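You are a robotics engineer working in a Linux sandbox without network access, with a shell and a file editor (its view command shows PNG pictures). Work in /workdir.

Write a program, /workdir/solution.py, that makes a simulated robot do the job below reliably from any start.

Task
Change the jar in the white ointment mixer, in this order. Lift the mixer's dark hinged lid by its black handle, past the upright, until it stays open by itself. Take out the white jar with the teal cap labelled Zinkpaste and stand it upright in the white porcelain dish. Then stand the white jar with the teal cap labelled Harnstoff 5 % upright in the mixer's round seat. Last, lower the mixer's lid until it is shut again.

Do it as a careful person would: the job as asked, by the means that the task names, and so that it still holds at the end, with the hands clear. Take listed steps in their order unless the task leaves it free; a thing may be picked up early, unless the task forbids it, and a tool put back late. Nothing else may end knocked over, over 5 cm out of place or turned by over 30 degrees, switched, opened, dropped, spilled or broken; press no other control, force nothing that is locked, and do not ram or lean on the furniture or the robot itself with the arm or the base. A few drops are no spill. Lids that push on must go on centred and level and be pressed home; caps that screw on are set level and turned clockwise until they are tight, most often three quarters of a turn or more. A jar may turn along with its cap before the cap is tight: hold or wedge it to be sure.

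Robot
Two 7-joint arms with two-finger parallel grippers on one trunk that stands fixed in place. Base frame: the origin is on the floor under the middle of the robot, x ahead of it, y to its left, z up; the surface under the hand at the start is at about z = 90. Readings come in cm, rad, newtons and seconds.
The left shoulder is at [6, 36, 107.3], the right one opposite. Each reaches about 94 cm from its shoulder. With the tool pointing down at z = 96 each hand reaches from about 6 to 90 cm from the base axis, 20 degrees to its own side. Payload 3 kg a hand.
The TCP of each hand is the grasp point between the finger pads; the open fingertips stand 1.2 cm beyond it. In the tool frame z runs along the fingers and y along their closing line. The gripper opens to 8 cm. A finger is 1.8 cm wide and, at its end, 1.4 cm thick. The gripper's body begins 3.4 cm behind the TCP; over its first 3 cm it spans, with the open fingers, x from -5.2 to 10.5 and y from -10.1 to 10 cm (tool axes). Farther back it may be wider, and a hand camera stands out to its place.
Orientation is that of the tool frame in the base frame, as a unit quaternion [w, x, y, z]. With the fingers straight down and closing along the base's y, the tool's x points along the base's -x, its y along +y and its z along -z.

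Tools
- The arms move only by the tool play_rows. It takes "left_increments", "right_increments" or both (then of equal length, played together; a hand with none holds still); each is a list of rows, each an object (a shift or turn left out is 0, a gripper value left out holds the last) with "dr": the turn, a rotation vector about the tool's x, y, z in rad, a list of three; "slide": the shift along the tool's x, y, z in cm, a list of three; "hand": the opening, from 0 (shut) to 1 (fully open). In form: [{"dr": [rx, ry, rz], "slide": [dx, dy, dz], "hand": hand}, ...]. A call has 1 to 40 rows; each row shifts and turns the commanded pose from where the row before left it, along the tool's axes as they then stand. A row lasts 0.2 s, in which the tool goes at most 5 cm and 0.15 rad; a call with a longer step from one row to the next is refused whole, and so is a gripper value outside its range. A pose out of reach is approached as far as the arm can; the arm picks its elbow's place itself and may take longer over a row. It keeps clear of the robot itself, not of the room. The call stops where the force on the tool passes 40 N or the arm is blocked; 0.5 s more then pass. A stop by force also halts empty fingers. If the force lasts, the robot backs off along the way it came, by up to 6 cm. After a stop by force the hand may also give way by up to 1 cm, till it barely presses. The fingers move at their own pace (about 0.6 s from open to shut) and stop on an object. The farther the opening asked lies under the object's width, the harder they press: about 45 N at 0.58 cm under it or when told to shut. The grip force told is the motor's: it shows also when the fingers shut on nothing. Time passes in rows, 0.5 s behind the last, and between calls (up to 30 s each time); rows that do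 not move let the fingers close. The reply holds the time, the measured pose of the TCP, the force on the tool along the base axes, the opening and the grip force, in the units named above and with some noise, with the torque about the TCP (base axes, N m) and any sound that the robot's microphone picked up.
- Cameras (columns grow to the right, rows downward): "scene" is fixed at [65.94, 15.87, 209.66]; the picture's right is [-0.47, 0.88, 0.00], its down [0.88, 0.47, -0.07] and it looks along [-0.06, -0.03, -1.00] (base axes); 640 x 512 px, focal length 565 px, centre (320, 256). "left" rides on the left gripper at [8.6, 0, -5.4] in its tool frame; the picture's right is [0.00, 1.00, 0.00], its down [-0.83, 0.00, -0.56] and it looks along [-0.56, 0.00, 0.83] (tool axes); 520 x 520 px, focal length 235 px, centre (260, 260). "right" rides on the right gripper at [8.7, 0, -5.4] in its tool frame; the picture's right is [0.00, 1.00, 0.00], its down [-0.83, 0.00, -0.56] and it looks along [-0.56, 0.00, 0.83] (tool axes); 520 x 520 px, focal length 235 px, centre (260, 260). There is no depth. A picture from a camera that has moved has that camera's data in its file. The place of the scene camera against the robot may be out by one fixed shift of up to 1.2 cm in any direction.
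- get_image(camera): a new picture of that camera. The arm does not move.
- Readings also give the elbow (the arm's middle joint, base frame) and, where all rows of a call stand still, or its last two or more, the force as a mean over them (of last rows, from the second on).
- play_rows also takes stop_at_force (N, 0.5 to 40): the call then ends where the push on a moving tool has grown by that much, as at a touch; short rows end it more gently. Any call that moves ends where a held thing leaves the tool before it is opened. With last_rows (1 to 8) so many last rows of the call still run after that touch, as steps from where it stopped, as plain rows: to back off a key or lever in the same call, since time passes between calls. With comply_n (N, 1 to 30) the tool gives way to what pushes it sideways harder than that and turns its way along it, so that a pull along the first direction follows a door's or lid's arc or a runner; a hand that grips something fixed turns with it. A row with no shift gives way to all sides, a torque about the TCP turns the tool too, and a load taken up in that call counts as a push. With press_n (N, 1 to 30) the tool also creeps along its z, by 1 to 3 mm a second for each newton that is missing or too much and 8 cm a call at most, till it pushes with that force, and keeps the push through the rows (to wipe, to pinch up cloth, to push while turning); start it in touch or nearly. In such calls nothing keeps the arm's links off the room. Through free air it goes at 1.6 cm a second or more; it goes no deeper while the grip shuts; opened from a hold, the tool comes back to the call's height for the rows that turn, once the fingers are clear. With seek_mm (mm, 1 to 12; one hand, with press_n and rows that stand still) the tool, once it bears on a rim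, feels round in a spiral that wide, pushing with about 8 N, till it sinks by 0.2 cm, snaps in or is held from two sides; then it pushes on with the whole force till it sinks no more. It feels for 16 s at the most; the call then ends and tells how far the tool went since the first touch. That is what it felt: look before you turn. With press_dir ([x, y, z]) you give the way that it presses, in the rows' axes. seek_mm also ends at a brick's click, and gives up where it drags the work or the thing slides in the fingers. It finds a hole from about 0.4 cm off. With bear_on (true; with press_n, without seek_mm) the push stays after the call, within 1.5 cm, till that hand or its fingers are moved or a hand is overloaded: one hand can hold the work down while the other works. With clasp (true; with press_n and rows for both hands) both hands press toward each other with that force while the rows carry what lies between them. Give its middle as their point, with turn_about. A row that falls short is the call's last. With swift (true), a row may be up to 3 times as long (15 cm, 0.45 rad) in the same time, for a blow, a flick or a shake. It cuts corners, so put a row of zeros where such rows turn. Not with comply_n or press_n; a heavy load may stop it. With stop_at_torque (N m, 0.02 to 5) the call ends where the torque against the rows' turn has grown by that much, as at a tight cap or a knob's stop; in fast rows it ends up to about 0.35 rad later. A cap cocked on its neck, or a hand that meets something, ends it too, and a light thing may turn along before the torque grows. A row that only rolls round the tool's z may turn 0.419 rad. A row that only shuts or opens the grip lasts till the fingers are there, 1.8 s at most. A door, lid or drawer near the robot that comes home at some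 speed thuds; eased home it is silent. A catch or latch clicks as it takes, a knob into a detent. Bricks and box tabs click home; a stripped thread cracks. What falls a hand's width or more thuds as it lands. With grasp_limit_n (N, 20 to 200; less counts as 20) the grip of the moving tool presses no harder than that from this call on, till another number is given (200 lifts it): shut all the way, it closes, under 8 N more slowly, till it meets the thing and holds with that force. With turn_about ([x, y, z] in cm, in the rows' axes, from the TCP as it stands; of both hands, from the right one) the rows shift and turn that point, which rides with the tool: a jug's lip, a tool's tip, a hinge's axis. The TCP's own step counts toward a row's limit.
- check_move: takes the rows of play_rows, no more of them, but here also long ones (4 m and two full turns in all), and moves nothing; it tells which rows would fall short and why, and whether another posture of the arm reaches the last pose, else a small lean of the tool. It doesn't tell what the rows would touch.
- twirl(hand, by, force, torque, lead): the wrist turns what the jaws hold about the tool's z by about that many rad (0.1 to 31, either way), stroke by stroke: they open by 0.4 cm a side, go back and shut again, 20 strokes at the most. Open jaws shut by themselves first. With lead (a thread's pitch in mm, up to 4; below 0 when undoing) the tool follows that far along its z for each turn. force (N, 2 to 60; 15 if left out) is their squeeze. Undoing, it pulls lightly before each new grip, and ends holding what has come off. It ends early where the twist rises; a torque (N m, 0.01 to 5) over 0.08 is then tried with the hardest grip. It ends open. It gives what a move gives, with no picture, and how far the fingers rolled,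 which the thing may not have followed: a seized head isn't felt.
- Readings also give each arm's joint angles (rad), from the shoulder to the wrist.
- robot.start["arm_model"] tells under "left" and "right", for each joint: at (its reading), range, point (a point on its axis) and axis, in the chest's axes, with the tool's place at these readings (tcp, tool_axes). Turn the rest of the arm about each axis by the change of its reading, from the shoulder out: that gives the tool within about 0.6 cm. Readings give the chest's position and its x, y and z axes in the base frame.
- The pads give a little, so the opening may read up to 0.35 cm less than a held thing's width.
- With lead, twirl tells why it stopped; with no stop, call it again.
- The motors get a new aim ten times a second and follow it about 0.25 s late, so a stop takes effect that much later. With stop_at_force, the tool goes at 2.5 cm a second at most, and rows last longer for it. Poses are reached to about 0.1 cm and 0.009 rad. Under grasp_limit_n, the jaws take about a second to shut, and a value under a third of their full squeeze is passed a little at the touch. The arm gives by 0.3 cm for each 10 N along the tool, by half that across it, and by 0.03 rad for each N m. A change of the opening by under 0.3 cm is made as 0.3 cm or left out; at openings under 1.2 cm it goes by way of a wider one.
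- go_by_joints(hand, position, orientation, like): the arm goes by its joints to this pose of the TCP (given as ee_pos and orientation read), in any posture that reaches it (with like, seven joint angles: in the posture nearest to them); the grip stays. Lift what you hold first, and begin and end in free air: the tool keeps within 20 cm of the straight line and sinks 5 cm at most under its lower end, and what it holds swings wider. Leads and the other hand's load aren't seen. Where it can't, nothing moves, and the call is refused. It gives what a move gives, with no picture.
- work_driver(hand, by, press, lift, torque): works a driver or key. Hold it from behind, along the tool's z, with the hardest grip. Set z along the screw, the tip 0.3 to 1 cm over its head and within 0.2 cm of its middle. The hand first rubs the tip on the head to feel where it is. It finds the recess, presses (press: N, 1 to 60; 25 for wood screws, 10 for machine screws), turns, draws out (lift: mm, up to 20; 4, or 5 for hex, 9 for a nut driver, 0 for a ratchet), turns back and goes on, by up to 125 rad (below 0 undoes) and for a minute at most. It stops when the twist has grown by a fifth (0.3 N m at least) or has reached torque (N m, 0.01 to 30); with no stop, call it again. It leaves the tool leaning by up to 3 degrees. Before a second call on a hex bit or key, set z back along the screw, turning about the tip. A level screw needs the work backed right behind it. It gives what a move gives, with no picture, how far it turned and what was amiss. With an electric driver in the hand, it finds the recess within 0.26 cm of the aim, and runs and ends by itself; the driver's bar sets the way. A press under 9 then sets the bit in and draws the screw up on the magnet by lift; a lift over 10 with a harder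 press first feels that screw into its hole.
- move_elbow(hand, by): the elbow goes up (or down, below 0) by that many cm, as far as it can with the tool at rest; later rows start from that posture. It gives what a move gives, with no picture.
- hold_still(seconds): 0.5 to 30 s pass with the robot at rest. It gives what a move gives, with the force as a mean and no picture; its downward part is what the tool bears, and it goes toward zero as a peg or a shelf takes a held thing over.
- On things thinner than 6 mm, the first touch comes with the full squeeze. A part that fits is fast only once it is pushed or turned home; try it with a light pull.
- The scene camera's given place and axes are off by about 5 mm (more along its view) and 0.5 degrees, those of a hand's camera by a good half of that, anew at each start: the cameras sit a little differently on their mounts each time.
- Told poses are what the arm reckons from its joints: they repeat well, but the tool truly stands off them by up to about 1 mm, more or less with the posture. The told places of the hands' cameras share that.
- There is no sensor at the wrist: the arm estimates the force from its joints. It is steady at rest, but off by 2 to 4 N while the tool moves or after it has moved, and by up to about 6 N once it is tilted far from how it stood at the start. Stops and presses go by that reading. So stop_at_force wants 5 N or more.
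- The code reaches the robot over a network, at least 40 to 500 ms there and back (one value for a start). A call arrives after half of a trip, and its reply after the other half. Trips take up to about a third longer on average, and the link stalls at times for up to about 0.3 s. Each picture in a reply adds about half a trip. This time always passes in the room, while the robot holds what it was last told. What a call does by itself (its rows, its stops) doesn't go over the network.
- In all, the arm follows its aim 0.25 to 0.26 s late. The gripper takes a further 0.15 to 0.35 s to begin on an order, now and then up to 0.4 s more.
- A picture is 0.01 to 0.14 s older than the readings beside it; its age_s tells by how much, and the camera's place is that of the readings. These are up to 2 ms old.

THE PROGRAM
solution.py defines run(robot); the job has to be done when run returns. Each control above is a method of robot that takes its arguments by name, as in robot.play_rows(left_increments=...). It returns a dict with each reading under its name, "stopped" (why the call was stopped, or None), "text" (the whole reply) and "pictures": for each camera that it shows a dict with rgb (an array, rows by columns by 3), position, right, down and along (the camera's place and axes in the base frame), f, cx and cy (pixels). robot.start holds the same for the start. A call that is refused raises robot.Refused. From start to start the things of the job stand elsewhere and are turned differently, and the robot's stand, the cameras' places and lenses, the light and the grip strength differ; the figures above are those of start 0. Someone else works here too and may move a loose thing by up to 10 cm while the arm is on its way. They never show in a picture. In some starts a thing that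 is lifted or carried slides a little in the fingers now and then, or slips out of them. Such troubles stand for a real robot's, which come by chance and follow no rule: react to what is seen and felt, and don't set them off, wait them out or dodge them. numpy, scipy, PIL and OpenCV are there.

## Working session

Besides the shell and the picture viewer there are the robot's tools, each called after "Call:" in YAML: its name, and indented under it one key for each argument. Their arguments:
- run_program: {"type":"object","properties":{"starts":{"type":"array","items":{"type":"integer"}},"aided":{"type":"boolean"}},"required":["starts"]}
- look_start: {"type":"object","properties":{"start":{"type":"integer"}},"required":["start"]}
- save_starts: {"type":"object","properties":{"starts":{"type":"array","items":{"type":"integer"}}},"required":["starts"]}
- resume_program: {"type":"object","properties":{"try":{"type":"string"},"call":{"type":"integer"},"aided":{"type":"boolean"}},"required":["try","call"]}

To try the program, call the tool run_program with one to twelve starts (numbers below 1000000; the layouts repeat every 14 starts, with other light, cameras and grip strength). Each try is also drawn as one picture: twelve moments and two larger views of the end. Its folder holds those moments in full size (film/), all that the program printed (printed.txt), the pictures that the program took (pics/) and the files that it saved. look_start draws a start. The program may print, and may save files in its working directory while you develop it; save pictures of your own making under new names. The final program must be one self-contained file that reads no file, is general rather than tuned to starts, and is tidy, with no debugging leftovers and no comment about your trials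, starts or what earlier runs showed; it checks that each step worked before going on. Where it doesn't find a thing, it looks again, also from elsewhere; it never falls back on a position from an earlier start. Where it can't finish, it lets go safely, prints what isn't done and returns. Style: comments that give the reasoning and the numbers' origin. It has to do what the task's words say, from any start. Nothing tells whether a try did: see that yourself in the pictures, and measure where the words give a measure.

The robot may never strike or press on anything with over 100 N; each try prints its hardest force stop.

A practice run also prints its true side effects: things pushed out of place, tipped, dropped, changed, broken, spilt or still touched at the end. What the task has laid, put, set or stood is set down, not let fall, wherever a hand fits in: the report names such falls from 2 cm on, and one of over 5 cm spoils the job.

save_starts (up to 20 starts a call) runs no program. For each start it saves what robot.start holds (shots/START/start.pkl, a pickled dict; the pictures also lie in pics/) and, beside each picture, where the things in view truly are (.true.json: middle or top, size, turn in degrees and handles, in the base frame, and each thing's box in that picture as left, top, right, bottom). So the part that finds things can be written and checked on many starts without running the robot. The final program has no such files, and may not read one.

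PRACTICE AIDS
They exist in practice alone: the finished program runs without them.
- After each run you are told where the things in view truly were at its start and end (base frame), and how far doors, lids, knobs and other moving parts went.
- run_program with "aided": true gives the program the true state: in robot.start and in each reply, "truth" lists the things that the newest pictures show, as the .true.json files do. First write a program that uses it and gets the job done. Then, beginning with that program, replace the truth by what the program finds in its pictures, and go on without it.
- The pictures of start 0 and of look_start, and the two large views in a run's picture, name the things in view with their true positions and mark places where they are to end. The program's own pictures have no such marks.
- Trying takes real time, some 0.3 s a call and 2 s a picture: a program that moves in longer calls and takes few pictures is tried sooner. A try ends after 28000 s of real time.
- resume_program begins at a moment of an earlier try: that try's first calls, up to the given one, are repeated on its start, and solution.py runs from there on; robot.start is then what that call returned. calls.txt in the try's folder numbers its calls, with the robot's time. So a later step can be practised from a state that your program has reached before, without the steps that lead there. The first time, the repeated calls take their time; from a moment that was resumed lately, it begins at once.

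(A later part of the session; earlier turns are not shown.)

```bash
cd /workdir/dev; cat p1.py
```

```text
"""Change the jar in the ointment mixer: open the lid, stand the old jar in the dish, seat the new one, shut the lid.

Every place comes from the pictures: the outline of a simple solid of known size is fitted to the edges that a
camera shows. Lengths are in cm, angles in degrees, forces in newtons.
"""
import cv2
import numpy as np
from scipy.optimize import minimize
from scipy.spatial.transform import Rotation

X, Y, Z = np.eye(3)


# ---------------------------------------------------------------- geometry

def turn(axis, degrees):
    return Rotation.from_rotvec(np.asarray(axis, float) * np.radians(degrees)).as_matrix()


def leaning(tilt, heading=0.0):
    """Tool axes with the fingers swung forward from straight down by tilt, the camera on the near, low side."""
    return turn(Z, heading) @ turn(Y, -tilt) @ np.diag([-1.0, 1.0, -1.0])


def tilt_of(axes):
    """How far the fingers are from pointing straight down."""
    return np.degrees(np.arccos(np.clip(-axes[2, 2], -1, 1)))


def strides(way, step, swing):
    """Poses at most step cm and swing rad apart, on straight lines from each pose of the way to the next."""
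    poses = [way[0]]
    for (position, axes), (goal, goal_axes) in zip(way, way[1:]):
        spin = Rotation.from_matrix(axes.T @ goal_axes).as_rotvec()
        n = int(np.ceil(max(np.linalg.norm(goal - position) / step, np.linalg.norm(spin) / swing) - 1e-6))
        poses += [(position + k / n * (goal - position), axes @ Rotation.from_rotvec(k / n * spin).as_matrix())
                  for k in range(1, n + 1)]
    return poses


def unit(vector):
    return vector / np.linalg.norm(vector, axis=-1, keepdims=True)


def bearing(vector):
    return np.degrees(np.arctan2(vector[1], vector[0]))


def apart(a, b):
    """Distance in plan."""
    return float(np.hypot(a[0] - b[0], a[1] - b[1]))


def box(xs, ys, zs):
    return np.array([[x, y, z] for x in xs for y in ys for z in zs], float)


def rings(*levels, n=48):
    """Points on circles about z, each given as (radius, z)."""
    a = np.arange(n) * 2 * np.pi / n
    return np.vstack([np.column_stack([r * np.cos(a), r * np.sin(a), np.full(n, z)]) for r, z in levels])


# ---------------------------------------------------------------- the things' own sizes, measured off pictures

BENCH = 90.0        # nominal height of the work top; the mixer, once found, gives the true one

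# Mixer axes: origin in the middle of the hinge, x from its front to its back, y along the hinge, z up.
HINGE_HEIGHT = 15.5
HOOD = box([-22, 0], [-11.95, 11.95], [-0.4, 5.55])     # the lid is a box of 0.5 cm sheet, open below
HOOD_EDGE = np.array([-22, 0, 5.55])                    # its upper front edge
HOOD_WALL = np.array([-18.5, 11.72, 0.4])               # a place to pinch its left wall
BAR, BAR_RADIUS = np.array([-19.5, 0, 8.5]), 0.5        # the handle's bar
BAR_SOLID = BAR + rings((0.2, -4.4), (0.48, -3.95), (0.48, 3.95), (0.2, 4.4), n=16)[:, [0, 2, 1]]
FULLY_OPEN = 100.0
KEYS = [("green", box([-26.27, -24.63], [-3.42, -0.58], [-5.5, -5.0])),     # START
        ("red", box([-26.27, -24.63], [-7.92, -5.08], [-5.5, -5.0])),       # STOP
        ("red", box([-26.88, -24.02], [-12.35, -10.75], [-5.5, -4.9]))]     # power switch
SEAT, SEAT_DEPTH = np.array([-12, 0, -3.8]), 3.1        # the middle of the floor of the round cup, in a square well
RIM = -0.5                                              # the top of the housing round that well
# What the hand has to keep off, as (low corner, high corner).
FIXTURES = np.array([([-28.5, -13, -16], [-23, 13, -4.6]),      # key panel
                     ([-31, -8, -12], [-28, -4, -7]),           # time dial
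                     ([-23, -13, -16], [1.5, 13, -4.1]),        # housing up to the turntable
                     ([-23.3, -13, -16], [-21, 13, RIM]),       # the well's four walls
                     ([-3, -13, -16], [1.5, 13, RIM]),
                     ([-23, -13, -16], [1.5, -9, RIM]),
                     ([-23, 9, -16], [1.5, 13, RIM]),
                     ([-0.5, -12, 0], [13, 12, 23]),            # open lid
                     ([1.5, -99, 31.5], [25, 99, 60]),          # wall shelf with its brackets
                     ([-99, -99, -30], [99, 99, -15.5])])       # work top

# Jar axes: origin in the middle of the top of the cap, z up.
JAR_HEIGHT, JAR_RADIUS = 7.53, 2.98
CAP = rings((2.88, 0), (2.98, -0.15), (2.98, -1.5), (2.9, -2.0))
JAR = rings((JAR_RADIUS, 0), (JAR_RADIUS, -JAR_HEIGHT), n=16)

# The dish's place is the middle of its flat floor, which is just as wide as a jar.
DISH_FLOOR, DISH_DEPTH, DISH_RADIUS = 0.7, 3.55, 5.92
DISH_RIM = rings((DISH_RADIUS, DISH_DEPTH), (DISH_RADIUS, DISH_DEPTH - 0.15))

# The hand in tool axes, from the robot's description and from pictures of it.
TIP = 1.2           # the fingertips stand this far beyond the TCP
PAD = 0.3           # and the middles of the pads this far
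PALM = 3.4          # the gripper's body begins this far behind it
FINGER = 0.95       # half a finger's width
CAMERA_AT = np.array([8.572, 0.0, -5.402])
CAMERA_AXES = np.array([[0, -0.827, -0.5622], [1, 0, 0], [0, -0.5622, 0.827]])
OPEN_PAD = np.array([[0.9, 4.88, 0.94], [0.9, 4.9, -0.46], [-0.9, 4.81, -0.53], [-0.9, 4.0, -0.5],
                     [-0.9, 4.01, 0.9], [-0.9, 4.08, 1.32], [0.9, 3.82, 0.92]])
OPEN_FINGERS = box([-0.9, 0, 0.9], [-5.3, -4.65, -4, 4, 4.65, 5.3], [TIP, -0.5])
HAND = np.vstack([box([-2.2, 2.2], np.linspace(-10.1, 10.1, 9), [-PALM, -10]),      # body
                  box([-5.3], [-1.7, 1.7], [-4.7, -8.2]),                           # its plug
                  box([7.5, 9.3, 11.2], [-1.3, 1.3], [-4.9, -8.2]),                 # camera
                  box([-1, 1], [-6.6, 6.6], [-2.4]),                                # open fingers' knuckles
                  rings((5.5, -12), (5.5, -20), (5.5, -28), n=8)])                  # wrist
SHOULDER = np.array([6.0, 36.0, 107.3])
# The arm's last joint axis passes 8.8 cm beside its wrist centre, 20.7 cm behind the TCP. Stretched, the wrist
# centre is 71.9 cm from the shoulder; the last centimetre is left unused, for the arm tracks badly there.
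WRIST_BACK, WRIST_ASIDE, ARM_LENGTH = 20.7, 8.8, 71.0


class Trouble(Exception):
    """A step cannot be finished."""


class Dropped(Exception):
    """The jar has left the fingers."""


# ---------------------------------------------------------------- pictures

def white_gains(rgb):
    """Channel gains that undo a camera's colour cast: most of this room is grey or white."""
    px = cv2.GaussianBlur(rgb.astype(np.float32), (0, 0), 1.0).reshape(-1, 3)
    px = px[(px[:, 1] > 60) & (px.max(1) < 245)]
    return (1 / np.median(px / px[:, 1:2], 0)).astype(np.float32)


class View:
    """A picture with its camera's geometry and with maps in which one kind of thing stands out."""

    def __init__(self, picture, gains, mount=None):
        roll, shift = mount or (np.eye(3), np.zeros(3))
        told = np.column_stack([picture["right"], picture["down"], picture["along"]])
        self.axes = told @ roll
        self.eye = np.asarray(picture["position"], float) + told @ shift
        self.f = picture["f"]
        self.centre = np.array([picture["cx"], picture["cy"]]) - 0.5
        r, g, b = np.moveaxis(cv2.GaussianBlur(picture["rgb"].astype(np.float32), (0, 0), 0.8) * gains, -1, 0)
        level = (r + g + b) / 3 + 8
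        exposure = float(np.median(level))
        # Linear in the light, so that a blurred edge stays where it is.
        self.light = level / exposure
        self.dark = -self.light
        self.tint = (np.minimum(g, b) - r) / exposure
        self.smoke = (b - g) / exposure - 0.3 * self.light      # the hood is darker and bluer than the wall tiles
        # Independent of the light, for thresholds.
        self.red = (r - np.maximum(g, b)) / level
        self.green = (g - np.maximum(r, b)) / level
        self.teal = (np.minimum(g, b) - r) / level
        self.jade = (2 * g - r - b) / level                     # tells a cap from the bluer seat and hood
        self.cap = (self.jade > 0.37) & (self.teal > 0.3)       # jade is 0.6 on a cap and 0.2 on the seat
        self.free = np.ones(level.shape, np.float32)

    def pixel(self, points):
        c = (np.asarray(points, float) - self.eye) @ self.axes
        return self.centre + self.f * c[..., :2] / np.maximum(c[..., 2:], 0.5)

    def ray(self, pixel):
        return unit(self.axes @ np.append((np.asarray(pixel, float) - self.centre) / self.f, 1.0))

    def on_level(self, pixel, z):
        ray = self.ray(pixel)
        return self.eye + ray * (z - self.eye[2]) / ray[2]

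    def plan(self, xs, ys, z):
        """The brightness on a level grid, NaN where that is not in view."""
        grid = np.stack(np.meshgrid(xs, ys, [z], indexing="ij"), -1)[:, :, 0]
        return sample(np.where(self.free > 0, self.light, np.nan), self.pixel(grid))

    def hide(self, solid):
        """Leave out what lies behind this convex solid."""
        hull = cv2.convexHull(np.clip(self.pixel(solid), -9999, 9999).astype(np.int32))
        cv2.fillConvexPoly(self.free, hull, 0)

    def patches(self, mask, least):
        """Middle and area, in pixels, of each patch of the mask."""
        _, _, stats, middles = cv2.connectedComponentsWithStats((mask & (self.free > 0)).astype(np.uint8))
        return [(m, a) for m, a in zip(middles[1:], stats[1:, cv2.CC_STAT_AREA]) if a >= least]


def sample(image, pixels):
    """The image's values at these places, NaN outside it."""
    p = np.asarray(pixels, np.float32)
    flat = p.reshape(p.shape[0], -1, 2)
    return cv2.remap(image, flat[..., 0], flat[..., 1], cv2.INTER_LINEAR,
                     borderMode=cv2.BORDER_CONSTANT, borderValue=np.nan).reshape(p.shape[:-1])


class Outline:
    """The outline of a convex solid, body(x), which in image is brighter than its ground by at least step."""

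    POINTS = 120

    def __init__(self, view, image, body, step):
        self.view, self.image, self.body, self.step = view, image, body, step

    def search(self, x, reach):
        """Spread points along the outline and find the edge within reach pixels of each."""
        px = self.view.pixel(self.body(x))
        i = cv2.convexHull(px.astype(np.float32), returnPoints=False)[:, 0]
        j = np.roll(i, -1)
        along = np.append(0, np.cumsum(np.linalg.norm(px[j] - px[i], axis=1)))
        s = (np.arange(self.POINTS) + 0.5) * along[-1] / self.POINTS
        k = np.searchsorted(along, s) - 1
        self.i, self.j, self.share = i[k], j[k], ((s - along[k]) / np.diff(along)[k])[:, None]
        d = px[self.j] - px[self.i]
        self.normal = np.column_stack([d[:, 1], -d[:, 0]]) / np.linalg.norm(d, axis=1)[:, None]
        base = self.points(x)
        offsets = np.arange(-reach - 1.5, reach + 1.75, 0.5)
        profile = sample(self.image, base[:, None] + offsets[None, :, None] * self.normal[:, None])
        fall, offsets = np.nan_to_num(profile[:, :-4] - profile[:, 4:]), offsets[2:-2]
        k = 1 + np.argmax((fall * np.exp(-0.5 * (offsets / reach) ** 2))[:, 1:-1], axis=1)
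        a, b, c = (fall[np.arange(len(k)), k + m] for m in (-1, 0, 1))
        shift = offsets[k] + 0.5 * np.clip((c - a) / (2 * np.maximum(2 * b - a - c, 1e-6)), -1, 1)
        self.edge = base + shift[:, None] * self.normal
        self.seen = sample(self.view.free, base) > 0.99
        self.weight = self.seen * np.clip(b / self.step - 0.5, 0, 1)

    def points(self, x):
        px = self.view.pixel(self.body(x))
        return px[self.i] * (1 - self.share) + px[self.j] * self.share

    def residual(self, x):
        return np.sum((self.points(x) - self.edge) * self.normal, axis=1)

    def support(self, x):
        """The share of the visible outline that lies on an edge; a mere scrap of it in view counts for little."""
        hits = (self.weight > 0.5) & (np.abs(self.residual(x)) < 1.5)
        return hits.sum() / max(self.seen.sum(), 0.4 * self.POINTS)


WIDE, NARROW = (12, 10, 6, 4, 2.5, 2.5), (5, 4, 2.5, 2.5)      # search reaches in pixels, round by round


def fit(outlines, start, spread, reaches=WIDE):
    """Robust least squares from start, which is trusted to about spread. Gives x and each outline's support."""
    start, spread = np.array(start, float), np.array(spread, float)
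    x = start

    def residual(v):
        return np.concatenate([o.residual(v) for o in outlines])

    for reach in reaches:
        for o in outlines:
            o.search(x, reach)
        weight, r = np.concatenate([o.weight for o in outlines]), residual(x)
        jac = np.column_stack([(residual(x + 1e-3 * e) - r) / 1e-3 for e in np.diag(spread)])
        dx = np.zeros(len(x))
        for scale in (0.6, 0.4, 0.3, 0.3):
            # Neighbouring points share their errors, so each counts for a fifth.
            w = 0.2 * weight / (1 + ((r + jac @ dx) / (scale * reach)) ** 2) ** 2
            dx = -np.linalg.solve((jac.T * w) @ jac + np.eye(len(x)), (jac.T * w) @ r + (x - start) / spread)
        x = x + dx * spread
    return x, np.array([o.support(x) for o in outlines])


def find_mount(picture, gains):
    """How a hand camera really sits (roll, shift), from where it shows the two open finger pads."""
    view = View(picture, gains)
    view.eye, view.axes = np.zeros(3), np.eye(3)
    pads = [(OPEN_PAD * [1, side, 1] - CAMERA_AT) @ CAMERA_AXES for side in (-1, 1)]
    outlines = [Outline(view, view.dark, lambda x, p=p: (p - x[:3]) @ turn(Z, x[3]), 0.1) for p in pads]
    for guess in ([0, 0, 0], [0, 0.4, 0.5], [0, -0.4, -0.5], [0.4, 0, 0], [-0.4, 0, 0], [0, 0.4, -0.5], [0, -0.4, 0.5]):
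        x, support = fit(outlines, guess + [0], [0.5, 0.5, 0.5, 1], (16, 12, 8, 5, 3, 2.5))
        if support.min() > 0.7:
            return turn(Z, x[3]), x[:3]
    return None


# ---------------------------------------------------------------- finding the things

class Mixer:
    """The mixer's place, as (x, y, z of the hinge, heading)."""

    def __init__(self, place):
        self.place = np.array(place, float)
        self.hinge, self.heading = self.place[:3], self.place[3]
        self.axes = turn(Z, self.heading)
        self.bench = self.hinge[2] - HINGE_HEIGHT

    def at(self, points, lid_angle=0.0):
        """Base coordinates of points of the mixer, or of its lid at that angle."""
        return self.hinge + np.asarray(points, float) @ (self.axes @ turn(Y, lid_angle)).T

    def local(self, points):
        return (np.asarray(points, float) - self.hinge) @ self.axes

    def pose(self, point, tilt):
        return self.at(point), leaning(tilt, self.heading)

    def refined(self, views, spread):
        """Fitted to the shut lid, its handle and the keys. Gives the mixer and the support of those five."""
        parts = [("tint", HOOD, 0.015), ("dark", BAR_SOLID, 0.06)] + [(colour, key, 0.05) for colour, key in KEYS]
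        outlines = [Outline(view, getattr(view, image), lambda x, solid=solid: Mixer(x).at(solid), step)
                    for view in views for image, solid, step in parts]
        place, support = fit(outlines, self.place, spread)
        return Mixer(place), support.reshape(len(views), -1).max(0)

    def lid_angle(self, view):
        """The angle at which the hood's outline fits best, None if it fits nowhere."""
        outline = [Outline(view, view.smoke, lambda x: self.at(HOOD, x[0]), 0.025)]
        tries = [fit(outline, [angle], [2], (6, 3)) for angle in np.arange(0, FULLY_OPEN + 1, 2.5)]
        angle, support = fit(outline, max(tries, key=lambda t: t[1][0])[0], [3], NARROW)
        return float(angle[0]) if support[0] > 0.6 else None


def spot_mixer(view):
    """The mixer is known by its row of keys: red, red and green. Gives (support, mixer) for each such row."""
    switch, stop, start = (KEYS[i][1].mean(0) for i in (2, 1, 0))
    level = BENCH + HINGE_HEIGHT + start[2]
    reds = [view.on_level(m, level) for m, _ in view.patches(view.red > 0.15, 12)]
    greens = [view.on_level(m, level) for m, _ in view.patches(view.green > 0.06, 12)]
    found = []
    for green in greens:
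        for red in reds:
            middle = red + (green - red) * apart(stop, switch) / apart(start, switch)
            if abs(apart(green, red) - apart(start, switch)) < 1.5 and any(apart(r, middle) < 1 for r in reds):
                heading = bearing(green - red) - 90
                guess = Mixer([*(green - turn(Z, heading) @ start), heading])
                mixer, support = guess.refined([view], [1.5, 1.5, 0.5, 3])
                if support.mean() > 0.55:
                    found.append((support.mean(), mixer))
    return found


def fit_dish(views, guess, reaches=WIDE):
    """The dish's place from its bright rim, and the rim's support in the last view."""
    outlines = [Outline(view, view.light, lambda x: DISH_RIM + x, 0.04) for view in views]
    place, support = fit(outlines, guess, [1.5, 1.5, 0.05], reaches)
    return place, support[-1]


def spot_dish(view, bench):
    """Gives (support, place) for each bright disc that has the dish's width at the height of its rim."""
    cell, floor = 0.4, bench + DISH_FLOOR
    xs, ys = np.arange(25, 105, cell), np.arange(-70, 70, cell)
    slope = np.nan_to_num(np.gradient(view.plan(xs, ys, floor + DISH_DEPTH)))
    slope /= np.hypot(*slope) + 0.02        # its direction counts, not the contrast
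    offset = cell * np.mgrid[-17:18, -17:18]
    radius = np.hypot(*offset) + 1e-6
    ring = np.exp(-((radius - DISH_RADIUS) / 0.35) ** 2)
    score = -sum(cv2.filter2D(s, -1, ring * o / radius) for s, o in zip(slope, offset)) / ring.sum()
    peaks = np.argwhere((score > 0.2) & (score == cv2.dilate(score, np.ones((11, 11)))))
    fits = [fit_dish([view], [xs[i], ys[j], floor], NARROW) for i, j in peaks]
    return [(support, place) for place, support in fits if support > 0.7]


def is_bare(view, points, bench):
    """Whether the view shows nothing but smooth work top under these points and between them."""
    cell, low, high = 0.4, points[:, :2].min(0) - 2, points[:, :2].max(0) + 2
    light = view.plan(np.arange(low[0], high[0], cell), np.arange(low[1], high[1], cell), bench)
    inside = np.zeros(light.shape, np.uint8)
    cv2.fillConvexPoly(inside, cv2.convexHull(((points[:, :2] - low) / cell)[:, ::-1].astype(np.int32)), 1)
    # The median wipes out the joints of the work top. Shadows are soft: they change by under a tenth in a cell.
    smooth = cv2.medianBlur(np.nan_to_num(np.log(light), nan=-9), 5)
    contrast = cv2.morphologyEx(smooth, cv2.MORPH_GRADIENT, np.ones((3, 3)))
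    return bool(smooth[inside > 0].min() > -2 and contrast[inside > 0].max() < 0.15)


class Jar:
    """A jar's place, as x, y, z of the top of its cap and, unless it stands, its lean as a level rotation vector."""

    def __init__(self, place):
        self.place = np.append(place, [0.0, 0.0])[:5]
        self.top, self.lean = self.place[:3], np.hypot(*self.place[3:])
        self.axes = Rotation.from_rotvec(np.radians([*self.place[3:], 0])).as_matrix()
        self.stands = self.lean < 1

    @staticmethod
    def on(floor):
        return Jar(floor + JAR_HEIGHT * Z)

    def at(self, points):
        return self.top + np.asarray(points, float) @ self.axes.T

    def grasp(self, slant, heading):
        """The hand's pose with the fingers at slant to the jar's axis.

        The deeper the hold, the farther the jar can slide without being lost. The cap has to stay 0.35 cm from the
        palm, and past 2.7 cm the open fingertips would meet the rim of the dish.
        """
        axes, s = self.axes @ leaning(slant, heading), np.radians(abs(slant))
        depth = min(2.7, (PALM + PAD - 0.35 - JAR_RADIUS * np.sin(s)) / np.cos(s))
        return self.at(-depth * Z) - PAD * axes[:, 2], axes

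    def refined(self, views, height_spread=0.1, reaches=WIDE):
        """Fitted to the outline of the teal cap. Gives the jar and that outline's support in each view."""
        outlines = [Outline(view, view.jade, lambda x: Jar(x).at(CAP), 0.1) for view in views]
        spread = [2, 2, height_spread] if self.stands else [2, 2, 2, 20, 20]
        place, support = fit(outlines, self.place[:len(spread)], spread, reaches)
        return Jar(place), support

    def likeness(self, view):
        """From 0 to 1, how well the view has the cap's colour on the cap and not on the body."""
        face = rings((1, 0), (2.2, 0), n=24)
        side = rings(*((JAR_RADIUS, -depth) for depth in (0.4, 1.1, 2.7, 4.2, 5.2, 6.2, 7.2)), n=24)
        points, normals = np.vstack([face, side]), np.vstack([face * 0 + Z, unit(side * [1, 1, 0])])
        px = view.pixel(self.at(points))
        facing = np.sum(unit(view.eye - self.at(points)) * (normals @ self.axes.T), axis=1)
        weight = np.maximum(facing, 0) * (sample(view.free, px) > 0.99) + 1e-6
        teal, cap = np.nan_to_num(sample(view.cap.astype(np.float32), px)), points[:, 2] > -2
        return np.average(teal[cap], weights=weight[cap]) * (1 - np.average(teal[~cap], weights=weight[~cap]))


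def teal_patches(view, level):
    """The points on this level where the view shows a patch of a cap's colour and of about its size."""
    points = [(view.on_level(middle, level), area) for middle, area in view.patches(view.cap, 100)]
    return [point for point, area in points
            if 0.15 < area / np.pi * ((point - view.eye) @ view.axes[:, 2] / (JAR_RADIUS * view.f)) ** 2 < 3]


def spot_jars(view, floor):
    """Gives (support, top) for each jar that stands on this height."""
    fits = [Jar(point + Z).refined([view]) for point in teal_patches(view, floor + JAR_HEIGHT - 1)]
    return [(support[0], jar.top) for jar, support in fits if support[0] > 0.7]


def make_out_jar(views, near):
    """The jar whose cap is near this point, however it lies, from views of it from several sides. None if none is."""
    across = []         # for each view that shows the cap: the projection across the line of sight, and the eye
    for view in views:
        points = [p for p in teal_patches(view, near[2]) if apart(p, near) < 7]
        if points:
            ray = unit(min(points, key=lambda p: apart(p, near)) - view.eye)
            across.append((np.eye(3) - np.outer(ray, ray), view.eye))
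    if len(across) < 2:
        return None
    middle = np.linalg.solve(sum(a for a, _ in across), sum(a @ eye for a, eye in across))
    # The cap's outline is much the same from above and from below, so many leans are tried and the colours decide.
    leans = [lean * turn(Z, heading)[:2, 0] for lean in (15, 45, 75, 105) for heading in range(0, 360, 30)]
    guesses = [Jar([*(middle + 0.7 * Jar([0, 0, 0, *lean]).axes[:, 2]), *lean]) for lean in leans]
    guesses.sort(key=lambda jar: -sum(jar.likeness(view) for view in views))
    fits = [jar.refined(views) for jar in guesses[:12]]
    score, jar = max(((np.mean(support * [jar.likeness(view) for view in views]), jar) for jar, support in fits),
                     key=lambda pair: pair[0])
    globals().get('_log',print)('make_out',score,jar.place,jar.lean) #DEV
    if score < 0.3:
        return None
    return Jar(jar.top) if jar.lean < 6 else jar


class Load:
    """A jar in the fingers: the top of its cap and its axes, both in tool axes.

    The camera rides with the hand, so the ribs, ring and print on the jar's near side stay put in the picture
    unless the jar slides. Between two flat pads it can only shift along them and swing about the closing line.
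    """

    def __init__(self, arm, jar, view):
        eye = (view.eye - jar.top) @ jar.axes
        self.side_in_view = np.hypot(eye[0], eye[1]) > 2 * JAR_RADIUS
        round_it = np.radians(bearing(eye) + np.linspace(-55, 55, 45))
        # The cap with its ring, and the top of the label; the neck between them is clear and shows the room.
        levels = [(JAR_RADIUS, d) for d in np.arange(0.1, 2.15, 0.05)] + [(2.88, d) for d in np.arange(3, 4.3, 0.05)]
        skin = np.array([[r * np.cos(a), r * np.sin(a), -d] for r, d in levels for a in round_it])
        centred = [1, 0, 1]             # the closing jaws have drawn the jar to their middle
        self.top = self.first_top = (jar.top - arm.position) @ arm.axes * centred
        self.axes = self.first_axes = arm.axes.T @ jar.axes
        self.skin = self.at(skin)
        self.slide = np.zeros(3)        # toward the camera, down, and the swing in tens of degrees
        self.pattern = self.read(arm, view, self.slide)

    def at(self, points):
        return self.top + np.asarray(points, float) @ self.axes.T

    def moved(self, points, slide):
        middle, up = self.skin.mean(0), self.first_axes[:, 2]
        return (points - middle) @ turn(Y, 10 * slide[2]).T + middle + slide[0] * np.cross(up, Y) - slide[1] * up

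    def read(self, arm, view, slide):
        """Brightness and colour of the skin, each brought to mean 0 and length 1."""
        px = view.pixel(arm.position + self.moved(self.skin, slide) @ arm.axes.T)
        values = np.nan_to_num([np.log(sample(view.light, px)), sample(view.jade, px)])
        values -= values.mean(1, keepdims=True)
        return values / (np.linalg.norm(values, axis=1, keepdims=True) + 1e-9)

    def follow(self, arm, view):
        """Bring top and axes up to date. They stay as they are if the pattern is not to be found."""
        def mismatch(slide):
            return 1 - np.sum(self.read(arm, view, slide) * self.pattern) / 2

        def settle(start):
            simplex = start + np.vstack([np.zeros(3), np.diag([0.2, 0.08, 0.3])])
            return minimize(mismatch, start, method="Nelder-Mead",
                            options={"initial_simplex": simplex, "xatol": 0.01, "fatol": 1e-3})

        if not self.side_in_view:
            return
        best = settle(self.slide)
        if best.fun > 0.12:
            grid = box([-1.6, -0.8, 0, 0.8], np.arange(-1.5, 4.5, 0.12), np.arange(-3, 3.1, 1))
            best = min([best] + [settle(s) for s in sorted(grid, key=mismatch)[:4]], key=lambda r: r.fun)
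        self.fun = best.fun #DEV
        if best.fun < 0.35:
            self.slide = best.x
            self.top = self.moved(self.first_top, best.x)
            self.axes = turn(Y, 10 * best.x[2]) @ self.first_axes
```

```bash
cd /workdir/dev; cat p3.py; echo ------; cat p4.py; echo -----; cat mk.sh rep.sh; wc -l p2.py; ls ../runs | tail -20
```

```text
# ---- dev logging
np.set_printoptions(precision=2,suppress=True,linewidth=200)
_LOG=open('log.txt','w')
def _log(*a):
    print(*a,file=_LOG); _LOG.flush()
def _fmt(v):
    if isinstance(v,(Mixer,Jar)): return str(v.place)
    if isinstance(v,(tuple,list)): return '('+' '.join(_fmt(u) for u in v)+')'
    if isinstance(v,np.ndarray): return str(v) if v.ndim==1 else 'R'
    if isinstance(v,(float,np.floating)): return '%.2f'%v
    if isinstance(v,(Arm,)): return v.side
    if isinstance(v,View) or callable(v): return '.'
    return str(v)
def _wrap(owner,name,extra=None,args=True):
    f=getattr(owner,name) if owner else globals()[name]
    def g(*a,**k):
        r=f(*a,**k); _log(name,_fmt(a[1:]) if args else '','->',_fmt(r),extra(*a) if extra else ''); return r
    if owner: setattr(owner,name,g)
    else: globals()[name]=g
_note=Arm.note
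def _n(self,reply):
    _note(self,reply); h=[l for l in reply.get('text','').split('\n') if l.startswith('heard')]
    _log('    t%.0f'%reply['time'],self.side[0],self.position,'w',self.width,'F',reply[self.side+'_contact_force'],'q6',reply[self.side+'_joint angles'][5],(reply.get('stopped') or '').replace('the force on the tool changed by as much as was asked; the commanded pose now lies','TOUCH').split(' on the row')[0][:150],*h)
    if h and 'click' not in h[0] or reply.get('stopped') and 'changed by' not in reply['stopped']: print('t%.0f'%reply['time'],self.position,(reply.get('stopped') or '')[:100],*h)
Arm.note=_n
for _o,_names in ((Lid,'angle take_handle lift lower guide'),(Job,'plan_stopover pick touch_down put carry follow_dish is_placed find_dish search'),(Arm,'reaches'),(None,'make_out_jar')):
    for _x in _names.split(): _wrap(_o,_x)
_wrap(Mixer,'refined',args=False)
_wrap(Load,'follow',lambda s,*a:'%.2f %s'%(getattr(s,'fun',-1),s.slide),args=False)
_wrap(Job,'find_jar',lambda s:s.jar.place)
_ref=Jar.refined
def _r(self,views,*a,**k):
    import sys
    r=_ref(self,views,*a,**k)
    if sys._getframe(1).f_code.co_name in('pick','is_placed'): _log('cap',self.place,'->',_fmt(r))
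    return r
Jar.refined=_r
_play=Arm.play
def _p(self,*a,**k):
    try: return _play(self,*a,**k)
    except Dropped: _log('DROPPED'); raise
Arm.play=_p
------

# ---- dev scenarios
MODES=['well','bench']
_put=Job.put; _todo={}; _truth=[None]
def _scen(self,goal,follow=None):
    if 'rng' not in _todo:
        _todo['rng']=np.random.default_rng(int(self.robot.start['pictures']['left']['rgb'].sum())+SEED); _todo['m']=list(MODES)
    rng=_todo['rng']; arm=self.arm; m=_todo['m']
    def off(lo,hi): return turn(Z,rng.uniform(0,360))@X*rng.uniform(lo,hi)
    if self.done==1 and 'well' in m:
        m.remove('well'); o=off(1.3,6); _log('SCEN well',o); arm.go((arm.position+o,arm.axes),step=2); arm.grip(1.0)
    if self.done==1 and 'dish' in m:
        m.remove('dish'); o=off(2,5); _log('SCEN dish',o); p,a=self.standing_pose(self.dish); self.travel(arm.within_reach(p+o+7*Z,a)); arm.grip(1.0)
    if self.done==2 and 'seat' in m:
        m.remove('seat'); o=off(1.3,6); _log('SCEN seat',o); p,a=self.standing_pose(goal()); self.travel((p+o+7*Z,a)); arm.grip(1.0)
    if self.done==2 and 'bench' in m:
        m.remove('bench'); h=rng.uniform(0,360); _log('SCEN bench',h)
        R=turn(turn(Z,h)@Y,42)
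        p=self.mixer.at([-28,rng.choice([27,-28]) if self.dish[0]>68 else 27,-15.5]); a=R@leaning(10,arm.line(p))
        pts=arm.load.at(JAR)@a.T; q=p-pts.mean(0)*[1,1,0]+Z*(0.3-pts[:,2].min())
        low=(q+HAND@a.T)[:,2].min()-self.mixer.bench
        if low<1: q=q+Z*(1-low)
        self.travel((q+9*Z,a)); arm.go((q,a),step=1); arm.grip(1.0)
    return _put(self,goal,follow)
Job.put=_scen
_gi=Arm.look
def _look(self):
    r=self.robot.get_image(camera=self.side); _truth[0]=r.get('truth')
    v=self.view(r['pictures'][self.side])
    if self.load:
        self.load.follow(self,v); v.hide(self.position+self.load.at(1.1*JAR)@self.axes.T)
    return v
Arm.look=_look
_fj=Job.find_jar
def _f(self):
    _fj(self); t=_truth[0]
    if t:
        t=t if isinstance(t,list) else t.get('things',t)
        def pos(x): return np.array(x.get('middle') or x.get('top'),float)
        J=[pos(x) for x in t if x['name']=='mixing jar']; C=[pos(x) for x in t if x['name']=='lid']
        if J and C:
            j=min(J,key=lambda p:np.linalg.norm(p-self.jar.top)); c=min(C,key=lambda p:np.linalg.norm(p-self.jar.top)); u=unit(c-j)
            _log('TRUTH lean %.0f dir %.0f  err top %.2f axis %.1f'%(np.degrees(np.arccos(u[2])),bearing(u),np.linalg.norm(c+0.75*u-self.jar.top),np.degrees(np.arccos(min(1,u@self.jar.axes[:,2])))))
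Job.find_jar=_f
SEED=0
-----
#!/bin/bash
cd /workdir/dev; cat "$@" > /workdir/solution.py
#!/bin/bash
# rep.sh runprefix : one digest line per try
cd /workdir; for d in runs/$1_*; do echo "== $d $(grep -c . $d/calls.txt) calls"; python3 - $d/log.txt <<'P'
import sys,re
o=[]
for l in open(sys.argv[1]):
    l=l.strip(); w=l.split(' ')[0]; r=l.split('->')[-1].strip()
    if w=='angle': o.append('A%.0f'%float(r))
    elif w=='pick': o.append('pick%s%s'%(l.split()[1],'' if r=='True' else ':FALSE'))
    elif w in('touch_down','put','is_placed','follow_dish','take_handle','reaches') and r=='False': o.append(w+':FALSE')
    elif w=='is_placed': o.append('placed')
    elif w=='follow':
        n=[float(x) for x in re.findall(r'-?\d+\.?\d*',r)]
        if n[0]>0.12 or max(map(abs,n[1:]))>0.3: o.append('slide'+r.replace('None','').replace('  ',' '))
    elif w=='cap':
        s=float(re.findall(r'-?\d+\.?\d*',r)[-1])
        if s<0.6: o.append('s%.2f'%s)
    elif w in('DROPPED','guide'): o.append(w)
    elif w in('find_jar','find_dish','plan_stopover','TRUTH','SCEN'): o.append('\n   '+(l if w.isupper() else w+' '+r))
print(' '.join(o))
P
done
628 p2.py
018_start68
018_start69
018_start70
018_start71
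018_start72
018_start73
018_start74
018_start75
018_start76
018_start77
018_start78
018_start79
019_start0
020_start63
020_start66
020_start68
021_start1
021_start2
021_start3
021_start4
```

```bash
cd /workdir/dev; sed -n 1,330p p2.py
```

```text
# ---------------------------------------------------------------- the arms

class Arm:
    """One arm with its gripper and camera. A pose is (position, axes) of the TCP in the base frame."""

    def __init__(self, robot, side):
        self.robot, self.side = robot, side
        self.sign = 1 if side == "left" else -1
        self.shoulder = SHOULDER * [1, self.sign, 1]
        self.note(robot.start)
        picture = robot.start["pictures"][side]
        self.gains = white_gains(picture["rgb"])
        self.mount = None
        self.load = None
        self.first_view = self.view(picture)

    def note(self, reply):
        w, x, y, z = reply[self.side + "_orientation"]
        self.position = np.array(reply[self.side + "_ee_pos"], float)
        self.axes = Rotation.from_quat([x, y, z, w]).as_matrix()
        self.width = reply[self.side + "_width"]

    @property
    def pose(self):
        return self.position, self.axes

    def holds(self):
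        return abs(self.width - 2 * JAR_RADIUS) < 0.7

    def rows(self, way, step, swing):
        poses = strides([self.pose, *way], step, swing)
        return [{"slide": ((q - p) @ a).tolist(), "dr": Rotation.from_matrix(a.T @ b).as_rotvec().tolist()}
                for (p, a), (q, b) in zip(poses, poses[1:])] or [{}]

    def reaches(self, *way):
        """Whether the joints and the other arm allow this way."""
        try:
            reply = self.robot.check_move(**{self.side + "_increments": self.rows(way, np.inf, 2.0)})
        except self.robot.Refused:
            return False
        return "fall short" not in reply["text"]

    def play(self, rows, **options):
        """True if all rows ran without a stop."""
        for first in range(0, len(rows), 40):
            reply = self.robot.play_rows(**{self.side + "_increments": rows[first:first + 40]}, **options)
            self.note(reply)
            if self.load and not self.holds():
                raise Dropped
            if reply["stopped"]:
                return False
        return True

    def move(self, *way, step=4.0, swing=0.12, grip=None, stop=None):
        """Go straight from pose to pose, step cm and swing rad to a row. True unless something stopped the hand."""
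        rows = self.rows(way, step, swing)
        if grip is not None:
            rows[0]["hand"] = grip
        return self.play(rows, **({"stop_at_force": stop} if stop else {}))

    def go(self, *way, **options):
        """A move through free air, which has to arrive."""
        self.move(*way, **options)
        if np.linalg.norm(self.position - way[-1][0]) > 0.3:
            self.move(way[-1], step=1.0, stop=15)
        if np.linalg.norm(self.position - way[-1][0]) > 1.0:
            raise Trouble(f"the {self.side} hand was held up on its way")

    def grip(self, opening, force=200):
        self.play([{"hand": opening}], grasp_limit_n=force)

    def view(self, picture):
        if self.mount is None and self.width > 7.9:
            self.mount = find_mount(picture, self.gains)
        view = View(picture, self.gains, self.mount)
        finger = np.vstack([box([-1.1, 1.1], [-0.1, 1.6], [1.4]), box([-1.2, 1.2], [-0.1, 2.9], [-3.6])])
        solids = [(finger + Y * self.width / 2) * [1, side, 1] for side in (-1, 1)]
        solids.append(box([-2, 2.4], [-10, 10], [-3.3, -8]))
        for solid in solids:
            view.hide(self.position + solid @ self.axes.T)
        return view

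    def look(self):
        """A new view. With a jar in the fingers it also shows how that sits in them now."""
        view = self.view(self.robot.get_image(camera=self.side)["pictures"][self.side])
        if self.load:
            self.load.follow(self, view)
            view.hide(self.position + self.load.at(1.1 * JAR) @ self.axes.T)
        return view

    def line(self, position):
        return bearing(position - self.shoulder)

    def roll(self, position, axes):
        """How far the hand is turned from the arm's own line. The last joint's travel is centred 45 degrees inward."""
        centre = -45 * self.sign
        return (bearing(axes[:, 1]) - 90 - self.line(position) - centre + 180) % 360 - 180 + centre

    def spare_reach(self, position, axes):
        """How much farther the arm could stretch in this pose."""
        to_wrist = position - WRIST_BACK * axes[:, 2] - self.shoulder
        along = to_wrist @ axes[:, 2]
        return ARM_LENGTH - np.hypot(along, np.sqrt(to_wrist @ to_wrist - along ** 2) - WRIST_ASIDE)

    def within_reach(self, position, axes):
        """This pose, drawn in toward the shoulder as far as the arm needs."""
        inward = (self.shoulder - position) * [1, 1, 0] / apart(self.shoulder, position)
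        while self.spare_reach(position, axes) < 0.5:
            position = position + 0.5 * inward
        return position, axes


# ---------------------------------------------------------------- the lid

class Lid:
    """Works the mixer's lid with one arm.

    The gap under the handle's bar, 2.45 cm, takes the two shut fingers (1.9 cm) but not an open pair, and once
    the lid stands up the handle lies behind it, under a shelf. So the shut fingers keep about one tilt all the
    way: they hook under the bar, and as the lid turns the bar rolls round onto their tips. The bar cannot get
    past the tips nor the hood's front edge past the fingers, so the lid is held in both directions.
    """

    TOP = 92.0          # farther on the fingertips lose the bar and the wrist comes within 1 cm of the shelf
    BALANCE = 71.0      # the lid's weight stands over the hinge here, so it stays without being held
    STEEPEST = 142.0    # lid angle plus tilt at which the tips still cover 0.3 cm of the bar

    def __init__(self, arm, mixer):
        self.arm, self.mixer = arm, mixer

    def handle_pose(self, angle, tilt, back=0.0, slack=0.0):
        """The shut fingers on the bar; back draws them out along themselves, slack keeps them off it sideways."""
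        axes = leaning(tilt, self.mixer.heading)
        bar = self.mixer.at(BAR, angle)
        # Across the fingers: beside the bar if the hood's edge leaves room, else just clear of that edge.
        room = (self.mixer.at(HOOD_EDGE, angle) - bar) @ axes[:, 0]
        across = room - FINGER - np.interp(angle + tilt, [130, self.STEEPEST], [0.3, 0.15])
        if across >= FINGER + BAR_RADIUS:
            # Hooked, with the tips 1 cm past the bar; less as the room runs out.
            beyond = min(1.0, 2.5 * (across - FINGER - BAR_RADIUS))
            across = min(across, FINGER + BAR_RADIUS + slack)
        else:
            beyond = -np.sqrt(max(BAR_RADIUS ** 2 - max(abs(across) - FINGER, 0) ** 2, 0))
            across -= slack
        return bar + axes @ [across, 0, beyond - TIP - back], axes

    def handle_tilt(self, angle):
        """The tilt for this lid angle: 50 passes under the shelf, more if the reach asks it. None if none will do."""
        for tilt in np.arange(np.interp(angle, [0, 30], [45, 50]), self.STEEPEST - angle + 0.1, 0.5):
            if self.arm.spare_reach(*self.handle_pose(angle, tilt)) > 0:
                return tilt
        return None

    def handle_arc(self, start, end):
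        angles = np.linspace(start, end, 2 + int(abs(end - start) / 1.5))[1:]
        return [self.handle_pose(angle, self.handle_tilt(angle)) for angle in angles]

    def wall_pose(self, angle, back=0.0):
        """The jaws astride the hood's left wall, tilted so that the hand stays clear of its front wall."""
        axes = leaning(np.interp(angle, [66, FULLY_OPEN], [76, 62]), self.mixer.heading)
        return self.mixer.at(HOOD_WALL, angle) - back * axes[:, 2], axes

    def lookout(self, aside=0.0):
        """Outside the lid's sweep, with all of the hood in view at any angle."""
        return self.mixer.pose([-21, aside, 27], 40)

    def angle(self):
        for aside in (0, -8, 8):
            self.arm.go(self.lookout(aside), grip=0.0)
            angle = self.mixer.lid_angle(self.arm.look())
            if angle is not None:
                return angle
        raise Trouble("the lid is not to be made out")

    def take_handle(self, angle):
        tilt = self.handle_tilt(angle)
        self.arm.go(self.handle_pose(angle, tilt, 6, 0.4), step=3, grip=0.0)
        return self.arm.move(self.handle_pose(angle, tilt, 0.5, 0.4), self.handle_pose(angle, tilt, 0, 0.05),
                             step=0.5, stop=15)

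    def leave_handle(self):
        """Straight out along the fingers, until their tips are 1.5 cm clear of the hood's edge."""
        self.arm.move((self.arm.position - 5 * self.arm.axes[:, 2], self.arm.axes), step=0.5, stop=20)

    def lift(self, angle, top):
        # The catch may take 25 N, which is 30 N square to the sloping fingers; past it the lid takes 3 N.
        free = min(max(angle, 6.0), top)
        if self.take_handle(angle) and self.arm.move(*self.handle_arc(angle, free), step=0.3, stop=34):
            self.arm.move(*self.handle_arc(free, top), step=0.6, stop=20)
        self.leave_handle()

    def lower(self, angle, overshoot):
        # The lid comes to rest on its catch at 2 degrees. The fingertips, 0.5 cm over the hood, then press it
        # home: each degree of overshoot is 0.35 cm, and the arm gives about 0.2 cm for 10 N.
        near = min(angle, 4.0)
        if self.take_handle(angle) and self.arm.move(*self.handle_arc(angle, near), step=0.6, stop=20):
            self.arm.move(*self.handle_arc(near, -overshoot), step=0.15, stop=30)
            self.arm.move(self.handle_pose(0.5, self.handle_tilt(0), 0.5), step=0.5)
        self.leave_handle()

    def guide(self, angle, goal):
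        """Turn the lid by its side wall, for the stretch where the handle is out of reach behind it."""
        arm, gate = self.arm, self.mixer.pose([-19, HOOD_WALL[1], 23], 60)
        arm.go(gate, self.wall_pose(angle, 5), step=2.5, swing=0.07, grip=0.4)
        if arm.move(self.wall_pose(angle), step=0.5, stop=15):
            arm.grip(0.0, 20)
            if 0.15 < arm.width < 0.9:      # the sheet is 0.5 cm thick
                arm.move(*(self.wall_pose(a) for a in np.linspace(angle, goal, 10)[1:]), step=0.5, stop=18)
            arm.grip(0.4)
        arm.move((arm.position - 5 * arm.axes[:, 2], arm.axes), step=1)
        arm.go(gate, step=2.5, swing=0.07)

    def open(self):
        top = next((a for a in np.arange(self.TOP, 0, -1) if self.handle_tilt(a) is not None), 0)
        for _ in range(5):
            angle = self.angle()
            if angle > FULLY_OPEN - 3:
                return
            if angle < min(top - 5, 80):
                self.lift(angle, top)
            elif angle > 60:
                self.guide(angle, FULLY_OPEN - 0.5)     # a stiff hinge holds it short of its stop
            else:
                break
        raise Trouble("the lid does not stay open")

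    def shut(self):
        overshoot = 2.5
        for _ in range(6):
            angle = self.angle()
            if angle < 0.8:
                return
            if angle > self.BALANCE + 6 or self.handle_tilt(angle) is None:
                self.guide(angle, self.BALANCE)
            else:
                self.lower(angle, overshoot)
                overshoot = min(overshoot + 0.7, 4.0)
        raise Trouble("the lid does not shut")


# ---------------------------------------------------------------- the job

HOVER = 9.0             # from this far above, the camera sees a place whole, and the jar clears the dish's rim
HEADROOM = 4.0          # under a carried jar: as far as it can slide before it is lost
# Slants of the fingers to the jar's axis. A small one gives the deepest hold and keeps the camera high, a large one
# reaches farther. A jar on its side is taken with the hand over its cap and stood up with the hand beside it.
SLANTS = (10, 15, 20, 25, 30, 35)
ANY_SLANTS = (10, 25, -10, 35, -25, -40, -55, -65, 45, -75)
STEPS = ["open the lid", "stand the Zinkpaste jar in the dish", "stand the Harnstoff jar in the seat", "shut the lid"]


def raised(pose, height):
    """The pose that much higher, square to the closing line so that the open fingers stay on their sides of a jar."""
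    position, axes = pose
    return position + height * unit(Z - axes[2, 1] * axes[:, 1]), axes


class Job:
    def __init__(self, robot):
        self.robot = robot
        self.arms = [Arm(robot, "left"), Arm(robot, "right")]
        self.arm = self.arms[0]                     # the one at work; the other is parked
        self.scene_gains = white_gains(robot.start["pictures"]["scene"]["rgb"])
        self.mixer = self.dish = None
        self.jar = self.other_jar = None            # the one that is dealt with and the other, as last seen
        self.done = 0

    # ---- moving among the things

    def clearance(self, position, axes):
        """The hand's least distance from all but the jar that it is after.

        The fingers are placed by close views, to a millimetre or two, so their distance counts fivefold.
        """
        points = position + np.vstack([HAND, OPEN_FINGERS]) @ axes.T
        local = self.mixer.local(points)[:, None]
        gaps = np.linalg.norm(np.maximum(np.maximum(FIXTURES[:, 0] - local, local - FIXTURES[:, 1]), 0), axis=2).min(1)
        rims = [(self.mixer.at(SEAT + SEAT_DEPTH * Z), 3.35, 3.75)]         # middle, inner and outer radius
        rims += [(self.dish + DISH_DEPTH * Z, 5.65, DISH_RADIUS)] if self.dish is not None else []
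        rims += [(self.other_jar.top, 0, JAR_RADIUS)] if self.other_jar else []
        for middle, inner, outer in rims:
            x, y, z = (points - middle).T
            radius = np.hypot(x, y)
            gaps = np.minimum(gaps, np.hypot(radius - np.clip(radius, inner, outer), np.maximum(z, 0)))
        return min(gaps[:len(HAND)].min(), 5 * gaps[len(HAND):].min())

    def route(self, start, end):
        """Up, across and down; by way of the bench's front where the straight way would brush the open lid."""
        arm, mixer = self.arm, self.mixer
        (p, a), (q, b) = start, end
        spin = arm.line(q) + arm.roll(q, b) - arm.line(p) - arm.roll(p, a)
        if mixer is None or (apart(p, q) < 2 and np.trace(a.T @ b) > 2.9):
            return [end]
        # An empty hand keeps the height of a loaded one, which takes it over a jar in the seat as well.
        hang = max([5.0] + ([-(arm.load.at(JAR) @ axes[2]).min() for axes in (a, b)] if arm.load else []))
        over = [np.maximum(mixer.local(point), [-np.inf, -np.inf, RIM + HEADROOM + hang]) for point in (p, q)]
        for limit in (np.inf, -12, -20, -28):
            near = [np.minimum(point, [limit, np.inf, np.inf]) for point in over]
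            way = [(over[0], a), (near[0], a), (near[1], b), (over[1], b)]
            if abs(spin) > 120:         # the shorter way round might pass the last joint's stop
                way.insert(2, ((near[0] + near[1]) / 2, turn(Z, spin / 2) @ a))
            way = [arm.within_reach(mixer.at(point), axes) for point, axes in way]
            if min(self.clearance(*pose) for pose in strides(way, 2, 0.15)) > 1:
                break
        return way + [end]

    def travel(self, pose):
        """A jar is carried at 12 cm a second; an empty hand goes faster, and opens on its way."""
        self.arm.go(*self.route(self.arm.pose, pose), **({"step": 2.5} if self.arm.load else {"grip": 1.0}))

    def park(self):
        """High over the bench's front edge, before its own shoulder, where the arm is in nobody's way."""
        self.travel((np.array([36, 32 * self.arm.sign, BENCH + 48]), leaning(0)))

    def change_to(self, arm):
        if arm is not self.arm:
            self.park()
            self.arm = arm

    # ---- looking about

    def ever_wider(self):
        """Views of the bench, the cheap ones first, then from places high enough to clear everything on it."""
        arm = self.arm
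        yield from (each.look() for each in sorted(self.arms, key=lambda each: each is not arm))
        yield View(self.robot.get_image(camera="scene")["pictures"]["scene"], self.scene_gains)
        for x, y in ((56, 10), (60, 35), (50, -8), (48, 25)):
            position = np.array([x, y * arm.sign, BENCH + 38])
```

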